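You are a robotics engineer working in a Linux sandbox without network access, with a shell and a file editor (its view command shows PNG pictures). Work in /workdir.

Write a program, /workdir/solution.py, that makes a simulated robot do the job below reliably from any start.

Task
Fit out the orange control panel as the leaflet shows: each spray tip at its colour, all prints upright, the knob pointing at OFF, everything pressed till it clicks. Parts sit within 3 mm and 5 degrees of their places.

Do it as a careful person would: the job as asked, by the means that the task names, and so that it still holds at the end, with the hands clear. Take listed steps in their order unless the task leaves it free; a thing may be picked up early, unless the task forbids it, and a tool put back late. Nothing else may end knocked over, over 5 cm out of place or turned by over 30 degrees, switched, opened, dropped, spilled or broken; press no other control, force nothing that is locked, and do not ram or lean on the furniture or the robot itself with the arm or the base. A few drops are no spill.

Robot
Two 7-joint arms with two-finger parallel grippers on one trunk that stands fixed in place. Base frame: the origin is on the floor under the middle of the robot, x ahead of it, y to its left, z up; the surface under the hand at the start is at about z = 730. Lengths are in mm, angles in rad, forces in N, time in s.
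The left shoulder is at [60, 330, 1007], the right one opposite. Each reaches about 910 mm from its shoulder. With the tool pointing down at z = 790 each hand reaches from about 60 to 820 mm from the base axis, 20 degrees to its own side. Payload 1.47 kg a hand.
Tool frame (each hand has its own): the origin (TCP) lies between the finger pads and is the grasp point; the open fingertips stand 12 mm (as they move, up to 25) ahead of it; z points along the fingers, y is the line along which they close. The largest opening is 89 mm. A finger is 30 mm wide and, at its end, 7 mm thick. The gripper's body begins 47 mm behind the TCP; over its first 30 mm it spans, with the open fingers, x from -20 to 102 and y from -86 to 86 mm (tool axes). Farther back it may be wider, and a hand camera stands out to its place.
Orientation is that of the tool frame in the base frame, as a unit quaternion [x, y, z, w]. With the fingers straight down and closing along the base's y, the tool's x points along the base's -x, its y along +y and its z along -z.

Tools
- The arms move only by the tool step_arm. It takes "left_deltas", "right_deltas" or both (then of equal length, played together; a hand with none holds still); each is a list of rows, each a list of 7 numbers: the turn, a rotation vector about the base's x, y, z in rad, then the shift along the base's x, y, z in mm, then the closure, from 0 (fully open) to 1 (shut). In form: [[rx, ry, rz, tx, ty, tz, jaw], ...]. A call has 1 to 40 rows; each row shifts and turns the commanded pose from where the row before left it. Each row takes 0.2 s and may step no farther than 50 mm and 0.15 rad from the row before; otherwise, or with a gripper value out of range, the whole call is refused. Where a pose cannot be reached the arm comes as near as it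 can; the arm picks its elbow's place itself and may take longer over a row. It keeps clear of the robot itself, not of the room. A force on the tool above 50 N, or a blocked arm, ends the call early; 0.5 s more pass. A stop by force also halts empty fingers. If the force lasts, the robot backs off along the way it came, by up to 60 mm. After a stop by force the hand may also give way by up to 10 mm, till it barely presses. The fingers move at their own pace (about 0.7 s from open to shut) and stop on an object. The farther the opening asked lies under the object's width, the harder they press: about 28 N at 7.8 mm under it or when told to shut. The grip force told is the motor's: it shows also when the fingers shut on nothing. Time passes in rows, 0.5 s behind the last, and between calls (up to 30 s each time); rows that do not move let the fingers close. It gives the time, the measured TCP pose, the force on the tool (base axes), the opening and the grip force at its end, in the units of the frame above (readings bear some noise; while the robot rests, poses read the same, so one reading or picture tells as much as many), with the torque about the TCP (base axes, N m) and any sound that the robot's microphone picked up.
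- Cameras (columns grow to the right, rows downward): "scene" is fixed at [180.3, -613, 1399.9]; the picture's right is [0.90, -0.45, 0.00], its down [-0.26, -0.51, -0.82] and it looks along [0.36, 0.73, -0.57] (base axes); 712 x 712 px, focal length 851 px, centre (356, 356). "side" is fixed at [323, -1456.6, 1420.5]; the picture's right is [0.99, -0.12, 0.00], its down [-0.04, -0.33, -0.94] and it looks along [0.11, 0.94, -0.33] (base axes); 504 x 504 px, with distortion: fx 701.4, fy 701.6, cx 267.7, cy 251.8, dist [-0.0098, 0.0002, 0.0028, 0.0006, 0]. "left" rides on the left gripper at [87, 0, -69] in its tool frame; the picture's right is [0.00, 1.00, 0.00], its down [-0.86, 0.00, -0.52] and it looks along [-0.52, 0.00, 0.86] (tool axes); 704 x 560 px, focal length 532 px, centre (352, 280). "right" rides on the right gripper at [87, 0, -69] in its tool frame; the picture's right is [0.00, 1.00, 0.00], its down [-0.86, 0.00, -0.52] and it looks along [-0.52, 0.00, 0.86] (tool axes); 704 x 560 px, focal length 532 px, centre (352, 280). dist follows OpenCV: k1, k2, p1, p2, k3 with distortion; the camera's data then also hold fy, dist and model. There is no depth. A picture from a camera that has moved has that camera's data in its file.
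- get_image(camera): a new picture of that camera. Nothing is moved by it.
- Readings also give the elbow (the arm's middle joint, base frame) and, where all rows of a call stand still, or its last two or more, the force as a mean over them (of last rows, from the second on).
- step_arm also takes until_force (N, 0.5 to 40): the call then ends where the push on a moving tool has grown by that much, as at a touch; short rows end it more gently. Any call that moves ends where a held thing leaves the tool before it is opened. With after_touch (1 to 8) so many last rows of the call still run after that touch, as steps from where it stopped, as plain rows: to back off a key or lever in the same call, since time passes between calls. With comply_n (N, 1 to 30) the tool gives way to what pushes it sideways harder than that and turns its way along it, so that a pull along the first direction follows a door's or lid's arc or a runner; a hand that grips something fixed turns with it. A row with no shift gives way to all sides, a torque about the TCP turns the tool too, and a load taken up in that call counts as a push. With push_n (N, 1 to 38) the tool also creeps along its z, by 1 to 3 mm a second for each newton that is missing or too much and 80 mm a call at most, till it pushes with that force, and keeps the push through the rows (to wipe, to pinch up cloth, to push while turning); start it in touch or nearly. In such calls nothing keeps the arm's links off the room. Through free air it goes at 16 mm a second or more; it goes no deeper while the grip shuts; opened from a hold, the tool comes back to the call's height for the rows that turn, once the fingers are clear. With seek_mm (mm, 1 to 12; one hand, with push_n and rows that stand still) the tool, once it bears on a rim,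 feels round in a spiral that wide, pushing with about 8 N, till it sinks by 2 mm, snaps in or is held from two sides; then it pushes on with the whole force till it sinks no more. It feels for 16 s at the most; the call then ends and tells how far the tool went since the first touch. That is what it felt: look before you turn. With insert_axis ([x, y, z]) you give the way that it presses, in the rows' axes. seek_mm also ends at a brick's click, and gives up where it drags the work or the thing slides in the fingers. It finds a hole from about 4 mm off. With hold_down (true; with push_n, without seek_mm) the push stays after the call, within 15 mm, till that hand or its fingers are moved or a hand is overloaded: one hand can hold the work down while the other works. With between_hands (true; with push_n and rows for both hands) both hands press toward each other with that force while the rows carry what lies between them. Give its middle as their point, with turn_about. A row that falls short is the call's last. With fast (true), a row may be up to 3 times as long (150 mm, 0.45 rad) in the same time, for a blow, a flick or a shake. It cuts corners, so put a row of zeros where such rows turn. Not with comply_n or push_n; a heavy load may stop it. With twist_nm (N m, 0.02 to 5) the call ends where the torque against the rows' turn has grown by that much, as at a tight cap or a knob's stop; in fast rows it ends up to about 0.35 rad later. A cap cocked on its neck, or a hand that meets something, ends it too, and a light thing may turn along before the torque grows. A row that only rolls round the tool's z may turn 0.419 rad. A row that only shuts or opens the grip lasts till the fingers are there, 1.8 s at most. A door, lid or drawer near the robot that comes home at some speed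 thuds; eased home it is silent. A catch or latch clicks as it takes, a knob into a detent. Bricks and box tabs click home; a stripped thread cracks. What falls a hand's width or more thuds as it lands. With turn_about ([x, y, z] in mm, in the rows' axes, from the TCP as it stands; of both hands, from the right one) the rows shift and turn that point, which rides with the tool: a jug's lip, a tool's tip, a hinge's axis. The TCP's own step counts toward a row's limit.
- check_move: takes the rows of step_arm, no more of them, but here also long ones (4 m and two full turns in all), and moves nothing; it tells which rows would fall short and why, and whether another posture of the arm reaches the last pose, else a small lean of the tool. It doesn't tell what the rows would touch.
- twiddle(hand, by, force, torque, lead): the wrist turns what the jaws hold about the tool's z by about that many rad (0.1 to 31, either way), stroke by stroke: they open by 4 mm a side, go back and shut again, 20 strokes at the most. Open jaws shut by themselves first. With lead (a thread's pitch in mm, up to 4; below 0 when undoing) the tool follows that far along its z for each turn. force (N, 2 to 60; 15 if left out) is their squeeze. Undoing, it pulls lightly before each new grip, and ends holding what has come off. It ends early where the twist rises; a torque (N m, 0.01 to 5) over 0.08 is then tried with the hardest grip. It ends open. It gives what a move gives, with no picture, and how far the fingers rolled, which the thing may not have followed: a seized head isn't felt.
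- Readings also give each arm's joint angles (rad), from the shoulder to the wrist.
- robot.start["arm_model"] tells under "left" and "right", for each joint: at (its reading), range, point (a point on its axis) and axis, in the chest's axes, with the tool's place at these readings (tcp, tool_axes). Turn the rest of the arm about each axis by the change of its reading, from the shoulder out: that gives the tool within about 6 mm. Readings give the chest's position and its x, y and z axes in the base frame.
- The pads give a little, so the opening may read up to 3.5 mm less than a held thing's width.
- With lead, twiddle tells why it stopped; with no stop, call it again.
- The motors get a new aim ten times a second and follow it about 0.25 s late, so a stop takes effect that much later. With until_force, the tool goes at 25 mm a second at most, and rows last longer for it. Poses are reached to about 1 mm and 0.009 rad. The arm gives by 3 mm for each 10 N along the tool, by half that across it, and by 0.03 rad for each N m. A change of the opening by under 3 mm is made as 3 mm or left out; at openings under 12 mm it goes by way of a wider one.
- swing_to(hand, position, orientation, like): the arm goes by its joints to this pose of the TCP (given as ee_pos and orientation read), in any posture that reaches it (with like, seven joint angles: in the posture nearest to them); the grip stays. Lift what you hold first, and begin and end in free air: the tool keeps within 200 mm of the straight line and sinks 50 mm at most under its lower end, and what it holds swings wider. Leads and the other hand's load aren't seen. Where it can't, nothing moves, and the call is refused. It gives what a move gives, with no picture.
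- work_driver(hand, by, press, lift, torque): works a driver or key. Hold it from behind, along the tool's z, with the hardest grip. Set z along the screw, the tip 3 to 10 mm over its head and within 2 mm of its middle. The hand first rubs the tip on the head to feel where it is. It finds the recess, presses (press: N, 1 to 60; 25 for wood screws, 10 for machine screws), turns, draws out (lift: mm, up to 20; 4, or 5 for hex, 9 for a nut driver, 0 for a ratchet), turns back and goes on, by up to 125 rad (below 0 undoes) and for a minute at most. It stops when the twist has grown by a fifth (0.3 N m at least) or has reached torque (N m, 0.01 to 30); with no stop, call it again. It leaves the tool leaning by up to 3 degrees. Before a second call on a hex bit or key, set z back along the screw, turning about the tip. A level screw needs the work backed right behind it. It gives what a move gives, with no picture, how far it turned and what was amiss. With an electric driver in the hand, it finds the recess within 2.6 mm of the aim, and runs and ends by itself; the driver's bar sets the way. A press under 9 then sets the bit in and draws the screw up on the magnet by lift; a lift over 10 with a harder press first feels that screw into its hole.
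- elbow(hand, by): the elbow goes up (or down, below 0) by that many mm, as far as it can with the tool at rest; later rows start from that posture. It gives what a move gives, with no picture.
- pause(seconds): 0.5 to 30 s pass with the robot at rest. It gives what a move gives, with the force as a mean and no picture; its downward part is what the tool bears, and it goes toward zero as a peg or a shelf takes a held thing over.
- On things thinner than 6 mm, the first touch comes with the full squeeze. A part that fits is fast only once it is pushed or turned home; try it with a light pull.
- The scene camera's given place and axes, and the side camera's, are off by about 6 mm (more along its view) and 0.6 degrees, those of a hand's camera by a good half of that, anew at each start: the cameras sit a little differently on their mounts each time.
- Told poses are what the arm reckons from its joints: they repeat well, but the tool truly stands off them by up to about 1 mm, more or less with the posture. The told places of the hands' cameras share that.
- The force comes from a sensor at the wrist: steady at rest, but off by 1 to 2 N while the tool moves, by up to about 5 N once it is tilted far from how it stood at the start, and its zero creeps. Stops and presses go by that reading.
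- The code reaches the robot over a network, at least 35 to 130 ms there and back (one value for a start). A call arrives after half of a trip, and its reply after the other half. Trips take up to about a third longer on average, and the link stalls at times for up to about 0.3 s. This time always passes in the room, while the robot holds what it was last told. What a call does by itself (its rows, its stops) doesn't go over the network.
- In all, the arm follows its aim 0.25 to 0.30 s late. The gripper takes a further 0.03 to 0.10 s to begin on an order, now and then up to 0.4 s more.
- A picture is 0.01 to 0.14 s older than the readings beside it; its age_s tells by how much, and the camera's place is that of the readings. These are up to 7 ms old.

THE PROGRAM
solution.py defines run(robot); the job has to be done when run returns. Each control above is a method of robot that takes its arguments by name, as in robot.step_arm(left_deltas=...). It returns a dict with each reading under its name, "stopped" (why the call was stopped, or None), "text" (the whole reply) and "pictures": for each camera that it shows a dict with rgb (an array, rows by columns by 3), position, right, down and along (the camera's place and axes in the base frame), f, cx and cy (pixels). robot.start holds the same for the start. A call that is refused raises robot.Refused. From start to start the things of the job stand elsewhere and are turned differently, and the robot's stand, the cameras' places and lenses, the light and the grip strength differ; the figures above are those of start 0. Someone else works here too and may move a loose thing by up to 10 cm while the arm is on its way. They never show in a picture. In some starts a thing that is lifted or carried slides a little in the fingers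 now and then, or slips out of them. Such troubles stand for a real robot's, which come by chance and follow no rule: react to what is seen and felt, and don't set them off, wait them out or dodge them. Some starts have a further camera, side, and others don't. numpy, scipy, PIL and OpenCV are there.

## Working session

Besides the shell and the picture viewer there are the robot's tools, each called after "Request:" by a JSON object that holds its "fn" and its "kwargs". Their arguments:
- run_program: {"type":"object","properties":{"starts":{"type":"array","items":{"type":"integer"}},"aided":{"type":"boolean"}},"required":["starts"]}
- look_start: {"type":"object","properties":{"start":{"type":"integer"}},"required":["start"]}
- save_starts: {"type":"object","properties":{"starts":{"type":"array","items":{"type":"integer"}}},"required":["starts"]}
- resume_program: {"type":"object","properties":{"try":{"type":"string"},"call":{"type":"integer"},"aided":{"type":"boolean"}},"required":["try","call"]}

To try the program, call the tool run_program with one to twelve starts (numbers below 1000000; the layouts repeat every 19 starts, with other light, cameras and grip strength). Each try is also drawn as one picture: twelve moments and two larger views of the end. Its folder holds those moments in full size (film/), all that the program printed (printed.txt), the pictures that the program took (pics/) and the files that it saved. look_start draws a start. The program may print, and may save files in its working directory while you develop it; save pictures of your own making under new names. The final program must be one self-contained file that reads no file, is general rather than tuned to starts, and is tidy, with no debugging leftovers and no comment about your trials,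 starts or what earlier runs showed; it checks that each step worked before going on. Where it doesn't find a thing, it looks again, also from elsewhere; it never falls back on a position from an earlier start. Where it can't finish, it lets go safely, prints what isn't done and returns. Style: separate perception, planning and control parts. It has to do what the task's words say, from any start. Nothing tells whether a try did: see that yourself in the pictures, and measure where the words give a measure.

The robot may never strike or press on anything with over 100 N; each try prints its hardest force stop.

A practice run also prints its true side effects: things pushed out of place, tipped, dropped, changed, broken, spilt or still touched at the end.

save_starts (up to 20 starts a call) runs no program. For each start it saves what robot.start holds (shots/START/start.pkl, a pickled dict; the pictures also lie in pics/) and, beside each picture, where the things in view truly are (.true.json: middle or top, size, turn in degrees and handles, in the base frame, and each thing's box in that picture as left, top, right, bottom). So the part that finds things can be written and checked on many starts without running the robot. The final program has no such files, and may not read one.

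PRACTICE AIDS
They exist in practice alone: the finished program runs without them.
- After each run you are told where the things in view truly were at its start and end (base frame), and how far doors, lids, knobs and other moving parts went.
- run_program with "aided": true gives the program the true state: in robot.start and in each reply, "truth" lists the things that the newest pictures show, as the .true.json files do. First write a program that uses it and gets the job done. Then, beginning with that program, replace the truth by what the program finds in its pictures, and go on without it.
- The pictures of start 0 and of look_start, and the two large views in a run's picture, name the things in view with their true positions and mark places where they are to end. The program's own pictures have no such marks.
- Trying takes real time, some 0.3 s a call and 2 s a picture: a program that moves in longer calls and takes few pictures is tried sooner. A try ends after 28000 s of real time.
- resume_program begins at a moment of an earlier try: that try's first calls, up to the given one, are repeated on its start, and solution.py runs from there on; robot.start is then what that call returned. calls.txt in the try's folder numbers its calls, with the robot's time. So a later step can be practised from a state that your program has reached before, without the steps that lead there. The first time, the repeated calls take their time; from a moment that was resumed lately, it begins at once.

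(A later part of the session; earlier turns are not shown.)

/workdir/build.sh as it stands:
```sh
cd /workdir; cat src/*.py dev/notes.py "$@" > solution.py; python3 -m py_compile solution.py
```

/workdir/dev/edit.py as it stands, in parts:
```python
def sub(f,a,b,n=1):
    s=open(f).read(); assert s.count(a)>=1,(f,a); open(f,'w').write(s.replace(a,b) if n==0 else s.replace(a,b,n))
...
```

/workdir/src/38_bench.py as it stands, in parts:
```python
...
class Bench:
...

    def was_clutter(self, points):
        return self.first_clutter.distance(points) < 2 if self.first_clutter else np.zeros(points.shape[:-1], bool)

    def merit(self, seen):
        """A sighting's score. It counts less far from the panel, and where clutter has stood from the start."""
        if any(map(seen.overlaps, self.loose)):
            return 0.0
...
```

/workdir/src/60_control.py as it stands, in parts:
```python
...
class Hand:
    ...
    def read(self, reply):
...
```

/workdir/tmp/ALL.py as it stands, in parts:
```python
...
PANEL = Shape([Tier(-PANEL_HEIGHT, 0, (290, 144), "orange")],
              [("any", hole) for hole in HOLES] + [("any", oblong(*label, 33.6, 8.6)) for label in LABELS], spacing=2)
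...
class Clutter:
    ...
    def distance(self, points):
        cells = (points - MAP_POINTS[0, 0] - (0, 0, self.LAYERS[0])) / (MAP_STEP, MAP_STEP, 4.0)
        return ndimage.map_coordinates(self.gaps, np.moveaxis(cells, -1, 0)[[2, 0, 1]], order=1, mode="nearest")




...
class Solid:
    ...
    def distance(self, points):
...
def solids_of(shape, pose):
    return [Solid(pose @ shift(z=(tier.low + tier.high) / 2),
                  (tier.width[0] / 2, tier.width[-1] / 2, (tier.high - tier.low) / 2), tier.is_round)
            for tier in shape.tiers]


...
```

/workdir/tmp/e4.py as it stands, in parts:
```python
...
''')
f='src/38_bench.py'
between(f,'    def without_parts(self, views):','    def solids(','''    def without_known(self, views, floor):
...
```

```bash
cd /workdir && cat src/45_room.py && cat tmp/g11.py && cat dev/edit.py
```

```text
@dataclass
class Solid:
    """A box, or a cylinder along z, centred on its pose."""
    pose: np.ndarray
    half: tuple
    is_round: bool = False

    def distance(self, points):
        local = (points - self.pose[:3, 3]) @ self.pose[:3, :3]
        if self.is_round:
            out = np.stack([np.hypot(local[..., 0], local[..., 1]) - self.half[0],
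                            np.abs(local[..., 2]) - self.half[2]], -1)
        else:
            out = np.abs(local) - self.half
        return np.linalg.norm(np.maximum(out, 0), axis=-1) + np.minimum(out.max(-1), 0)


@dataclass
class Room:
    """The wall at the left and the leaflets at the back. Until they are seen, they are taken to be close."""
    wall_y: float = 490.0
    leaflets: list = field(default_factory=lambda: [shift(710, y, TABLE_Z) for y in (-400, 0, 400)])

    def distance(self, points):
        nearest = self.wall_y - points[..., 1]
        for leaflet in self.leaflets:
            x, y, z = np.moveaxis(carry(inverse(leaflet), points), -1, 0)
            ahead = z * np.sin(LEAFLET_LEAN) - x * np.cos(LEAFLET_LEAN)
            beside, above = np.abs(y) - LEAFLET_WIDTH / 2 - 5, z - LEAFLET_HEIGHT
            nearest = np.minimum(nearest, np.maximum.reduce([ahead, beside, above]))
        return nearest


def spread(poses, points):
    """The points of a frame at each of several poses."""
    return np.einsum("nij,pj->npi", poses[:, :3, :3], points) + poses[:, None, :3, 3]


def clearance(points, solids, within):
    """For each row of points, the least distance to any of the solids, up to `within`."""
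    least = np.full(points.shape[:2], float(within))
    low = points[..., 2] < TABLE_Z + Clutter.TALLEST + within
    if low.any():
        points = points[low]
        centre = points.mean(0)
        extent = np.linalg.norm(points - centre, axis=1).max() + within
        for solid in solids:
            if solid.distance(centre[None])[0] < extent:
                least[low] = np.minimum(least[low], solid.distance(points))
    return least.min(1)


class ArmPlanner:
    """Postures and joint-space routes of one arm that keep off the room and the other arm."""

    ARM_MARGIN = 12.0
    WANTED_GAPS = (6, 25, 115, 20, 30)
    HAND = np.vstack(gripper_points(FULL_OPENING))[::5]

    def __init__(self, kinematics, room):
        self.kin = kinematics
        self.room = room
        side = np.sign(kinematics.shoulder[1])
        self.rest_pose = shift(340, 300 if side > 0 else -400, 1050) @ turn(z=-1.3 * side) @ TOOL_DOWN
        self.rest_posture = self.kin.solve(self.rest_pose[None], self.kin.seeds(self.rest_pose[None], 0.0))[0][0]
        self.parked_arm = None

    def arm_room(self, q):
        centres, radii = self.kin.balls(q)
        return (np.minimum(self.room.distance(centres), centres[..., 2] - TABLE_Z - 45) - radii).min(1)

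    def strain(self, q):
        """A cost for postures that are swivelled, stretched or close to the room."""
        return 0.15 * np.abs(q[:, 2]) + 0.3 * (1.0 - q[:, 3]).clip(0) + 0.3 * (1 - self.arm_room(q) / 50).clip(0)

    def postures(self, poses, leads=()):
        """The best posture for each pose, and whether it holds also at the pose's leads (shifted poses)."""
        poses = np.asarray(poses, float).reshape(-1, 4, 4)
        best, found = np.zeros((len(poses), 7)), np.zeros(len(poses), bool)
        knuckle = poses[:, :3, 3] - 247 * poses[:, :3, 2]
        open_ = np.linalg.norm(knuckle - self.kin.shoulder, axis=1) < 715
        for swivel in self.kin.SWIVELS:
            rows = np.flatnonzero(open_ & ~found)
            if not len(rows):
                break
            q, good = self.kin.solve(poses[rows], self.kin.seeds(poses[rows], swivel))
            good &= self.arm_room(q) > self.ARM_MARGIN
            if self.parked_arm and good.any():
                good[good] = (self.gaps(q[good], self.parked_arm)[:, 3:] > self.WANTED_GAPS[3:]).all(1)
            for lead in leads:
                if good.any():
                    there, fine = self.kin.solve(lead[rows[good]], q[good], rounds=10)
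                    smooth = np.abs(there - q[good]).max(1) < 0.9
                    good[good] = fine & smooth & (self.arm_room(there) > self.ARM_MARGIN)
            best[rows[good]], found[rows[good]] = q[good], True
        return best, found

    def gaps(self, q, other):
        """For rows of joint angles: how far arm and hand keep off the room, the table and the other arm."""
        hand = spread(self.kin.forward(q)[0], self.HAND)
        centres, radii = self.kin.balls(q)
        apart = np.linalg.norm(centres[:, :, None] - other[0], axis=-1) - radii[:, None] - other[1]
        hand_apart = np.linalg.norm(hand[:, :, None] - other[0], axis=-1) - other[1]
        return np.stack([self.arm_room(q), self.room.distance(hand).min(1), hand[..., 2].min(1) - TABLE_Z,
                         apart.min((1, 2)), hand_apart.min((1, 2))], 1)

    def straightened(self, start, end, legs):
        """Postures from start to end whose tool keeps near the straight line, or None."""
        guesses = np.linspace(start, end, legs + 1)
        poses = self.kin.forward(guesses)[0]
        for pose, share in zip(poses[1:-1], np.arange(1, legs) / legs):
            wanted = poses[0] * (1 - share) + poses[-1] * share
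            pose[:3, :3] = swing_onto(pose[:3, 2], wanted[:3, 2]) @ pose[:3, :3]
            pose[:3, 3] = wanted[:3, 3]
        q, good = self.kin.solve(poses[1:-1], guesses[1:-1], keep_swivel=False)
        return [*q, end] if good.all() else None

    def route(self, start, end, other):
        """Postures to swing through from start to end, or None. `other` is the other arm as (centres, radii)."""
        wanted = np.minimum(self.WANTED_GAPS, self.gaps(np.array([start, end]), other).min(0) - 4)

        def free(a, b):
            return (self.gaps(np.linspace(a, b, 25), other) >= wanted).all()

        if free(start, end):
            return [end]
        for legs in (2, 4):
            stops = self.straightened(start, end, legs)
            if stops and all(free(a, b) for a, b in zip([start] + stops, stops)):
                return stops
        ends = self.kin.forward(np.array([start, end]))[0][:, :3, 3]
        spots = [(min(p[0], 520), np.clip(p[1], -400, self.room.wall_y - 220), 1000) for p in (ends.mean(0), *ends)]
        q, found = self.postures([moved(turn(z=yaw) @ TOOL_DOWN, spot) for spot in spots + [self.rest_pose[:3, 3]]
                                  for yaw in np.arange(-3, 3.1, 0.75)])
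        q = sorted(q[found], key=lambda via: np.abs(via - start).max() + np.abs(via - end).max())
        firsts, lasts = [via for via in q if free(start, via)], [via for via in q if free(via, end)]
        for first, last in sorted(itertools.product(firsts, lasts), key=lambda pair: np.abs(pair[0] - pair[1]).max()):
            if first is last:
                return [first, end]
            if free(first, last):
                return [first, last, end]
        return None

    def outline(self, q):
        """The whole arm as (centres, radii), for the other arm to avoid."""
        centres, radii = self.kin.balls(q[None])
        hand = carry(self.kin.pose_at(q), [(20, 0, -100), (0, 0, -20)])
        return np.vstack([centres[0], hand]), np.r_[radii, 100, 70]


def viewing_poses(target, distance, slants, yaws):
    """Tool poses whose camera looks at the target, slanted from the vertical by each of the slants."""
    camera_ahead = CAMERA_MOUNT @ shift(z=distance)
    lean = np.arctan2(-CAMERA_MOUNT[0, 2], CAMERA_MOUNT[2, 2])
    poses = []
    for slant, yaw in itertools.product(slants, yaws):
        tool = turn(z=yaw) @ turn(y=lean - slant) @ TOOL_DOWN
        poses.append(moved(tool, np.asarray(target, float) - (tool @ camera_ahead)[:3, 3]))
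    return np.array(poses)


exec(open('/workdir/dev/lib.py').read())
import re
def desc(s): return '%.2f %s up%.0f'%(s.score,s.middle.round(),np.degrees(np.arccos(s.pose[2,2].clip(-1,1))))
for run in sys.argv[1:]:
    get=runviews(run); st=sorted(int(os.path.basename(f)[5:-4]) for f in glob.glob(get.dir+'/state*.pkl'))
    for l in open(get.dir+'/notes.txt'):
        m=re.match(r'(\d+) inspect ([a-z ]+) ([\d.]+) \[(.*?)\] (\d+) ([\d.]+) \[(.*?)\] (\S+)',l)
        if not m: continue
        c=int(m[1]); k=KN[m[2]]; mid=np.array(m[4].split(),float); n=int(m[5]); nxt=[s for s in st if s>=c]
        b,_=benchat(run,nxt[0] if nxt else st[-1]); b.loose=[p for p in b.loose if not(p.kind is k and np.linalg.norm(p.middle-mid)<25)]
        for s in b.seats:
            if s.kind is k and gap_xy(b.panel@s.local,shift(*mid))<6 and mid[2]<772: s.filled=False
        V=[get(x) for x in [x for x in get.calls if x<=c][-n:]]
        lead=Sighting(k,moved(k.standing,mid-(0,0,k.shape.middle-k.shape.low)),0); fl=b.floor_under(mid)
        s=sight_all_round(lead,fl,b.without_known(V,fl))
        print(c,k.name,'was',m[6],m[7],m[8],'now',s and desc(s),s and 'merit %.2f'%b.merit(s),flush=True)

def sub(f,a,b,n=1):
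    s=open(f).read(); assert s.count(a)>=1,(f,a); open(f,'w').write(s.replace(a,b) if n==0 else s.replace(a,b,n))
def between(f,a,b,new):
    s=open(f).read(); i=s.index(a); j=s.index(b,i) if b else len(s); open(f,'w').write(s[:i]+new+s[j:])
```

```bash
cd /workdir && cat src/47_grasps.py
```

```text
PITCHES = (0, 12, -12, 24, -24, 36, -33, 48)


@dataclass(eq=False)
class Grasp:
    """A way to put the fingers to a part: the tool's pose in the part's frame, and the opening there."""
    pose: np.ndarray
    width: float
    cost: float = 0.0
    gaps: tuple = (5.0, 2.5)
    is_rough: bool = False


def pinch(pitch, width, span, floors, cost, slide=0.0, least=2.5):
    """The grasp at a pitch whose pads cover most of the part's axis over the span, or None if it is too slight.

    `floors` are the surfaces that the fingertips keep off, each as (direction, distance from the part's origin).
    """
    tool = turn(y=np.radians(pitch)) @ TOOL_DOWN
    across, along = tool[:3, 0], tool[:3, 2]
    tips = grid_of(30, 0.5)[:, [0, 2, 1]]
    for direction, distance in floors:
        tips = tips[tips @ direction + 15 * abs(across @ direction) <= distance - 0.8]
    line = np.linspace(*span, 12)[:, None] * UP - tips[:, None]
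    aside, depth = line @ across, -line @ along
    covered = np.minimum((13 - np.abs(aside)) / 5, (depth - 1.5) / 2.5).clip(0, 1).mean(1) * (span[1] - span[0])
    astray = np.abs(aside.mean(1) - slide) * (2.0 if slide else 0.15) + 0.1 * np.abs(depth.mean(1) - 7.5)
    best = np.argmax(np.minimum(covered, 9) - astray)
    if covered[best] < least:
        return None
    cost += 0.02 * abs(slide) + 1.5 / covered[best]
    return Grasp(moved(tool, tips[best] - fingertip_reach(width) * along), width, cost)


def turning_pinch(pitch, width, span, floor, next_floor):
    """A slanted grasp that takes a part off one floor and, turned, lets it go on or just over the next."""
    for drop, least in ((0, 2.5), (4, 2.5), (8, 2.5), (8, 1.0)):
        if grasp := pinch(pitch, width, span, [floor, (next_floor[0], next_floor[1] + drop)], 0.2, least=least):
            return grasp
    return None


@cache
def grasps_of(kind):
    """Grasps on the part's head: from above, from below, from the side, and slanted for turning it over."""
    shape, head = kind.shape, kind.shape.head
    span, top = (head.low, head.high), (UP, shape.high)
    level, tilted, bottom = ((-UP, min(-shape.low, depth)) for depth in (2.0, kind.well_in, 11.0))
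    grasps = []
    for k in range(1 if head.is_round else 4):
        width, breadth = head.width[(k + 1) % len(head.width)], head.width[k % len(head.width)]
        found = [pinch(0, width, span, [level], 0.0, slide) for slide in (0, -7, 7)]
        found += [pinch(pitch, width, span, [tilted], 0.05) for pitch in PITCHES if pitch]
        found += [pinch(180 + pitch, width, span, [top], 0.0) for pitch in (0, 20, -20)]
        for sign in (1, -1):
            side = (np.array([-sign, 0, 0]), breadth / 2)
            found += [pinch(sign * pitch, width, span, [side], 0.0, slide)
                      for pitch in (90, 70, 110) for slide in (0, -7, 7)]
            found += [pinch(sign * 90, width, span, [side], 0.1, sign * slide) for slide in (11, 14)]
            found += [turning_pinch(sign * pitch, width, span, side, bottom) for pitch in (35, 45, 55)]
            found += [turning_pinch(sign * pitch, width, span, top, side) for pitch in (125, 135, 145)]
        grasps += [replace(grasp, pose=turn(z=k * np.pi / 2) @ grasp.pose) for grasp in found if grasp]
    return grasps


def rough_grasp(skin, tips):
    """The grasp with the middle of the fingertips at a pose, on a part with these surface points; None if it slips."""
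    points = carry(inverse(tips), skin)
    x, y, z = points[(np.abs(points[:, 0]) < 17) & (points[:, 2] < 2)].T
    on_pad = (np.abs(x) < 12.5) & (z < -2.5) & (z > -30)
    if not on_pad.any():
        return None
    touches = [np.c_[x, z][on_pad & (side * y > (side * y).max() - 0.15)] for side in (1, -1)]
    if not all(map(len, touches)):
        return None
    width, middles = round(2 * np.ptp(y)) / 2, np.array([touch.mean(0) for touch in touches])
    skew = np.arctan2(np.linalg.norm(middles[0] - middles[1]), width)
    length = min(np.ptp(touch, axis=0).max() for touch in touches)
    cost = 0.7 + skew + 0.4 * (1 - length / 8).clip(0) + 0.04 * np.abs(middles[:, 0]).max()
    pose = tips @ shift(0, y.max() - width / 2, -fingertip_reach(width))
    return Grasp(pose, width, cost, (4.0, 2.5), is_rough=True) if skew < 0.45 else None


@cache
def rough_grasps(kind):
    """Grasps by a part's ends, corners or stem, which only serve to get it out of a tight place."""
    shape, grasps = kind.shape, []
    skin = np.array([(*xy, z) for tier in shape.tiers for xy in along_polygon(tier.outline(), 1.2)[0]
                     for z in np.linspace(tier.low, tier.high, 8)])
    for rest in kind.all_rests:
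        middle = carry(rest, (0, 0, shape.middle))
        count = 4 if not shape.head.is_round else 1 if abs(rest[2, 2]) > 0.5 else 24
        for k, pitch, slide, share in itertools.product(range(count), np.radians(PITCHES), range(-20, 21, 5), (0, 0.6)):
            height = 1 + share * middle[2] + 15 * abs(np.sin(pitch))
            tips = shift(*middle[:2]) @ turn(z=k * 2 * np.pi / count) @ shift(slide, 0, height) @ turn(y=pitch)
            grasps.append(rough_grasp(skin, inverse(rest) @ tips @ TOOL_DOWN))
    return list(filter(None, grasps))


@cache
def presses_of(kind):
    """Ways to set the fingertips on a part's head: flat, or with their lower edge. They straddle a bore or a paddle."""
    head = kind.shape.head
    raised = kind is ROCKER
    height = head.high if raised else kind.shape.high
    presses = []
    for k, pitch in itertools.product(range(1 if head.is_round else 4), PITCHES):
        opening = kind.shape.tiers[-1].width[(k + 1) % 2] + 3.0 if raised else 9.0 if head.bore and pitch else 0.0
        edge = shift(15 * np.sign(pitch), 0, -fingertip_reach(opening))
        pose = turn(z=k * np.pi / 2) @ shift(z=height) @ turn(y=np.radians(pitch)) @ TOOL_DOWN @ edge
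        presses.append(Grasp(pose, opening, 0.2 * (pitch != 0), (0.0,)))
    return presses


@cache
def shoving_grasps():
    """The shut fingers, just over the table, with a flat side toward y."""
    grasps = []
    for flip, pitch, aside in itertools.product((0, np.pi), PITCHES, (0, -8, 8)):
        tool = turn(z=flip) @ turn(y=np.radians(pitch)) @ TOOL_DOWN
        x, _, z = carry(tool, gripper_points(0.0)[0]).T
        step = (aside - x[z < z.min() + 14].mean(), 0, 2.5 - z.min())
        grasps.append(Grasp(moved(tool, step), 0.0, 0.03 * abs(aside), (0.0,)))
    return grasps


def solids_of(shape, pose):
    return [Solid(pose @ shift(z=(tier.low + tier.high) / 2),
                  (tier.width[0] / 2, tier.width[-1] / 2, (tier.high - tier.low) / 2), tier.is_round)
            for tier in shape.tiers]


@dataclass
class Hold:
    """A hand at a part, with the opening to come with and the arm's posture high over it.

    `spin` turns the grasp about the part's axis; `rise` is how far the floor keeps the tool above the grasp.
    """
    grasp: Grasp
    spin: float
    tool: np.ndarray
    rise: float
    opening: float = 0.0
    hand: str = ""
    posture: np.ndarray = None
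    cost: float = 0.0

    @property
    def is_deep(self):
        return self.rise < 3


@dataclass
class Transfer:
    """A part is taken with one hold and left at a pose with another."""
    take: Hold
    leave: Hold
    pose: np.ndarray
    cost: float


def cost_of(transfers):
    return sum(transfer.cost for transfer in transfers)


class PartPlanner:
    """Finds how a part gets to its seat, by way of free places on the table where one grasp can't do it."""

    LIFT = 110.0
    SPINS = np.radians(np.arange(0, 360, 15))

    def __init__(self, arms, bench, part=None):
        self.arms, self.bench = arms, bench
        self.solids = bench.solids(but=part)

    @staticmethod
    def candidates(pose, grasps, spins, floor=TABLE_Z):
        """Each (grasp, spin, tool's pose, rise) with which the hand comes from above.

        The tool is raised as far as the fingertips need to clear the floor.
        """
        spun = np.array([pose @ turn(z=spin) for spin in spins])
        for grasp in grasps:
            tools = spun @ grasp.pose
            for k in np.flatnonzero((tools[:, 2, 2] < -np.cos(1.06)) & (np.abs(tools[:, 2, 1]) < 0.2)):
                lowest = (gripper_points(grasp.width)[0] @ tools[k, 2, :3]).min() + tools[k, 2, 3]
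                if (rise := max(floor + 0.7 - lowest, 0)) < 9:
                    yield grasp, spins[k], moved(tools[k], rise * UP), rise

    def room_for(self, tools, opening):
        """The cost of the tight spots round the hand as it comes down to each pose; inf where it doesn't fit."""
        fingers, rest = (spread(tools, points) for points in gripper_points(opening))
        solids = [*self.solids, self.bench.clutter]
        tight, *above = (clearance(fingers + rise * UP, [*solids, self.bench.room], 5) for rise in (1.4, 5, 9.5))
        beside = np.min(above, 0)
        around = np.minimum(self.bench.room.distance(rest), rest[..., 2] - TABLE_Z).min(1)
        around = np.minimum(around, clearance(rest, solids, 20))
        cost = 0.6 * (1 - beside / 5).clip(0) + 0.5 * (1 - around / 20).clip(0)
        for tool in self.bench.bad_holds:
            apart = np.linalg.norm(tools[:, :3, 3] - tool[:3, 3], axis=1) / 8
            cost += np.exp(-apart ** 2 - (np.linalg.norm(tools[:, :3, :3] - tool[:3, :3], axis=(1, 2)) / 0.6) ** 2)
        return np.where((np.minimum(tight, beside) > 1.2) & (around > 5), cost, np.inf)

    def holds(self, kind, pose, grasps=None, tilt_cost=0.3, floor=TABLE_Z):
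        """Every way for a hand to be at a part that has this pose."""
        spins = self.SPINS if kind.shape.head.is_round else self.SPINS[:1]
        return self.holds_among(self.candidates(pose, grasps or grasps_of(kind), spins, floor), tilt_cost)

    def holds_among(self, candidates, tilt_cost=0.3):
        """The candidates for which a hand has room and reach."""
        groups, fitting = defaultdict(list), []
        for grasp, spin, tool, rise in candidates:
            groups[grasp.width, grasp.gaps].append(Hold(grasp, spin, tool, rise))
        for (width, gaps), group in groups.items():
            tools = np.array([hold.tool for hold in group])
            costs = np.array([self.room_for(tools, width + 2 * gap) + 0.15 * (gaps[0] - gap) for gap in gaps])
            tilts = np.arccos(-tools[:, 2, 2].clip(-1, 1)) * np.where(tools[:, 2, 0] < 0, 1.4, 1.0)
            entries = zip(group, width + 2 * np.take(gaps, costs.argmin(0)), costs.min(0) + tilt_cost * tilts ** 2)
            fitting += [replace(hold, opening=opening, cost=cost + 0.2 * hold.rise)
                        for hold, opening, cost in entries if np.isfinite(cost)]
        if not fitting:
            return []
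        high, middle, low = (np.array([moved(hold.tool, share * self.LIFT * UP) for hold in fitting])
                             for share in (1, 0.5, 0))
        holds = []
        for name, arm in self.arms.items():
            postures, found = arm.postures(high, leads=[middle, low])
            holds += [replace(hold, hand=name, posture=posture, cost=hold.cost + strain)
                      for hold, posture, strain, fine in zip(fitting, postures, arm.strain(postures), found) if fine]
        return holds

    def takes(self, kind, pose, grasps=None):
        """The holds that are deep enough to pick the part up."""
        floor = self.bench.floor_under(carry(pose, (0, 0, kind.shape.middle)))
        return [hold for hold in self.holds(kind, pose, grasps, floor=floor) if hold.is_deep]

    def rough_holds(self, kind, pose, most=12):
        return sorted(self.takes(kind, pose, rough_grasps(kind)), key=lambda hold: hold.cost + hold.grasp.cost)[:most]

    @staticmethod
    def best_transfer(kind, takes, leaves, pose):
        """The cheapest pair of holds with one hand and one grasp; a print also keeps its turn in the hand."""
        def key(hold):
            return hold.hand, hold.grasp, hold.spin * kind.has_print
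        cheapest = {key(hold): hold for hold in sorted(leaves, key=lambda hold: -hold.cost)}
        transfers = [Transfer(take, cheapest[key(take)], pose, 1 + take.grasp.cost + take.cost + cheapest[key(take)].cost)
                     for take in takes if take.is_deep and key(take) in cheapest]
        return min(transfers, key=lambda transfer: transfer.cost, default=None)

    def free_places(self, count=2):
        """Clear spots on the table in front, where both hands reach well."""
        spots = np.array([(x, y, TABLE_Z) for x in range(320, 530, 15) for y in range(-140, 330, 15)], float)
        room = clearance(spots[:, None] + 10 * UP, [*self.solids, self.bench.clutter], 100)
        merit = np.minimum(room, 70) - 0.08 * np.linalg.norm(spots[:, :2] - (420, 60), axis=1)
        places = []
        for _ in range(count):
            places.append(spots[merit.argmax()])
            merit[np.linalg.norm(spots - places[-1], axis=1) < 90] = -np.inf
        return places

    def stopovers(self, kind, pose):
        """Poses on the table at which the part may be taken anew."""
        rests = [(kind.standing, 6 if kind.has_print else 1)]
        rests += [(rest, 8) for rest in kind.lying if pose[2, 2] < 0.7]
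        rests += [(kind.inverted, 4)] * int(pose[2, 2] < -0.7)
        return [moved(turn(z=yaw) @ rest, spot) for spot in self.free_places() for rest, turns in rests
                for yaw in np.arange(turns) * 2 * np.pi / turns]

    def route(self, kind, pose, at_seat, seat, most=np.inf):
        """The cheapest chain of transfers from the pose to the seat, where the holds `at_seat` fit.

        None if there is none that costs less than `most`.
        """
        stops, first = self.stopovers(kind, pose), self.takes(kind, pose)
        rough = self.rough_holds(kind, pose) if len(first) < 12 else []

        @cache
        def holds_at(k):
            if k < 0:
                return first + rough
            rests_alike = abs(stops[k][2, 2] - pose[2, 2]) < 0.5
            return self.holds(kind, stops[k], grasps_of(kind) + list({hold.grasp for hold in rough if rests_alike}))

        best, best_cost = None, most
        frontier, visited = [(0.0, -1, [])], set()
        while frontier:
            frontier.sort(key=lambda entry: entry[0])
            cost, here, chain = frontier.pop(0)
            if here in visited or cost + 1.3 >= best_cost:
                continue
            visited.add(here)
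            if not kind.has_print or (stops[here] if chain else pose)[2, 2] > 0.9:
                last = self.best_transfer(kind, holds_at(here), at_seat, seat)
                if last and cost + last.cost < best_cost:
                    best, best_cost = chain + [last], cost + last.cost
            if cost + 2.6 < best_cost and holds_at(here):
                for k in set(range(len(stops))) - visited:
                    step = self.best_transfer(kind, holds_at(here), holds_at(k), stops[k])
                    if step:
                        frontier.append((cost + step.cost, k, chain + [step]))
        return best

    def way_down(self, hand, kind, grasp):
        """How a hand that holds a part with this grasp can put it on the table: (hold, the part's pose), or None."""
        poses = [moved(turn(z=yaw) @ rest, spot) for spot in self.free_places()
                 for rest in kind.all_rests for yaw in np.arange(8) * np.pi / 4]
        ways = [(hold, pose) for pose in poses for hold in self.holds(kind, pose, [grasp]) if hold.hand == hand]
        return min(ways, key=lambda way: way[0].cost - 0.5 * way[1][2, 2], default=None)

    def shoves_along(self, part, way):
        """The transfers by which the shut fingers slide the part in a direction, by 20 mm more each."""
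        rim = carry(part.pose, part.kind.shape.rim_points[::3])
        behind = part.middle + (((rim - part.middle) @ way).min() - 17) * way
        start = shift(*behind[:2], TABLE_Z) @ turn(z=np.arctan2(-way[0], way[1]))
        gaps = clearance(rim + np.arange(0, 125, 5)[:, None, None] * way,
                         [*self.solids, self.bench.clutter, self.bench.room], 5)
        takes = self.holds_among(self.candidates(start, shoving_grasps(), self.SPINS[:1]))
        for length in range(20, 101, 20):
            if not takes or gaps[:length // 5 + 4].min() < gaps[0] - 1:
                return
            end = moved(start, (length + 8) * way)
            leaves = self.holds_among(self.candidates(end, {hold.grasp for hold in takes}, self.SPINS[:1]))
            takes = [take for take in takes if any((take.hand, take.grasp) == (to.hand, to.grasp) for to in leaves)]
            if takes:
                yield self.best_transfer(part.kind, takes, leaves, moved(part.pose, length * way))

    def shove(self, part):
        """The best way to slide a part from a tight place to where the fingers fit round it, or None.

        A round part on its side goes straight only along its axis or across it.
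        """
        rolls = part.kind.shape.head.is_round and abs(part.pose[2, 2]) < 0.5
        least, options = 2 * len(self.takes(part.kind, part.pose)), []
        for angle in heading(part.pose, 2) + self.SPINS[::6] if rolls else self.SPINS[::2]:
            for transfer in self.shoves_along(part, turn(z=angle)[:3, 0]):
                count = len(self.takes(part.kind, transfer.pose))
                if count > least:
                    options.append((transfer.cost + gap_xy(part.pose, transfer.pose) / 200 + 8 / count, transfer))
        return min(options, key=lambda option: option[0])[1] if options else None
```

```bash
cd /workdir && cp -r src tmp/src_028 && cat > tmp/e5.py <<'EOF'
exec(open('dev/edit.py').read())
sub('src/38_bench.py','''    def was_clutter(self, points):
        return self.first_clutter.distance(points) < 2 if self.first_clutter else np.zeros(points.shape[:-1], bool)
''','''    def was_clutter(self, points):
        """Which points lie in the clutter that has stood from the start. The panel's shadow isn't taken for that."""
        if not self.first_clutter:
            return np.zeros(points.shape[:-1], bool)
        return (self.first_clutter.distance(points) < 2) & (solids_of(PANEL, self.panel)[0].distance(points) > 25)
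''')
EOF
python3 tmp/e5.py && sh build.sh && time python3 tmp/g11.py 027_start3 027_start5 2>&1 | tail -50
```

```text
174 grommet was 0.42 564.4 170.3 772.5 up0 now 0.42 [564. 170. 773.] up0 merit 0.42
363 grommet was 0.55 703.6 205.2 738.0 up180 now 0.61 [704. 205. 738.] up180 merit 0.61
560 grommet was 0.69 722.3 116.7 738.0 up0 now 0.69 [722. 117. 738.] up0 merit 0.69
712 meter was 0.58 389.9 282.6 743.8 up180 now 0.58 [390. 283. 744.] up180 merit 0.58
723 indicator was 0.52 304.6 373.7 741.3 up75 now 0.52 [305. 374. 741.] up75 merit 0.52
831 gauge was 0.77 469.8 -1.7 744.4 up0 now 0.79 [470.  -2. 744.] up0 merit 0.79
1093 rocker was 0.36 587.4 44.2 762.9 up2 now 0.16 [579.  43. 778.] up1 merit 0.16
1110 rocker was 0.18 576.3 -340.7 746.6 up157 now 0.18 [ 576. -341.  746.] up157 merit 0.09
1326 knob was 0.56 510.1 -29.9 740.0 up0 now 0.56 [510. -30. 740.] up0 merit 0.56
1594 yellow tip was 0.53 435.5 185.8 746.3 up179 now 0.53 [435. 186. 746.] up179 merit 0.53
1832 yellow tip was 0.55 371.8 -14.7 747.0 up180 now 0.55 [372. -15. 747.] up180 merit 0.55
190 grommet was 0.35 765.3 269.6 743.2 up90 now 0.30 [765. 270. 743.] up90 merit 0.30
265 grommet was 0.35 765.4 269.4 743.1 up90 now 0.29 [765. 269. 743.] up90 merit 0.29
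279 grommet was 0.13 680.1 -170.0 743.1 up90 now 0.13 [ 678. -163.  743.] up90 merit 0.13
295 grommet was 0.34 646.4 -431.5 742.3 up103 now 0.35 [ 646. -431.  742.] up103 merit 0.17
437 grommet was 0.38 755.5 109.4 771.1 up0 now 0.38 [755. 109. 771.] up0 merit 0.38
520 grommet was 0.17 592.9 34.5 737.5 up0 now 0.01 [593.  37. 738.] up0 merit 0.00
754 grommet was 0.39 766.3 273.8 743.0 up90 now 0.33 [766. 274. 743.] up90 merit 0.33
1017 gauge was 0.83 622.9 202.1 743.1 up0 now 0.82 [623. 202. 743.] up1 merit 0.82
1033 knob was 0.59 550.9 211.8 739.0 up0 now 0.59 [551. 212. 739.] up0 merit 0.59
1227 indicator was 0.59 435.4 327.0 740.8 up75 now 0.59 [435. 327. 741.] up75 merit 0.59
1317 indicator was 0.57 435.2 326.6 740.7 up75 now 0.57 [435. 327. 741.] up75 merit 0.57
1646 white tip was 0.26 754.3 43.2 775.8 up90 now 0.28 [755.  43. 775.] up73 merit 0.28
1669 white tip was 0.34 596.1 -193.8 749.5 up157 now 0.34 [ 594. -195.  750.] up152 merit 0.17
1748 white tip was 0.23 754.5 43.2 776.0 up90 now 0.27 [757.  41. 775.] up74 merit 0.27
1761 white tip was 0.14 796.0 45.5 747.9 up25 now 0.03 [811.  25. 774.] up1 merit 0.03
1774 white tip was 0.14 687.0 -164.3 743.2 up65 now 0.13 [ 687. -164.  743.] up65 merit 0.13
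1969 white tip was 0.55 427.6 56.4 746.2 up0 now 0.56 [428.  56. 746.] up0 merit 0.56
2127 yellow tip was 0.50 614.3 154.9 740.5 up90 now 0.51 [614. 155. 741.] up90 merit 0.51
2305 green tip was 0.24 791.5 88.1 747.2 up41 now 0.18 [811.  98. 750.] up141 merit 0.18
2381 green tip was 0.13 782.5 92.3 782.5 up125 now 0.14 [782.  94. 783.] up125 merit 0.14
2511 green tip was 0.16 794.3 94.9 780.8 up116 now 0.15 [795. 103. 781.] up117 merit 0.15
2576 green tip was 0.12 780.1 85.3 782.2 up152 now 0.12 [780.  85. 784.] up154 merit 0.12
2710 green tip was 0.15 775.6 93.2 774.9 up73 now 0.18 [771.  95. 786.] up144 merit 0.18
real	1m44.822s
user	1m43.798s
sys	0m1.138s
```

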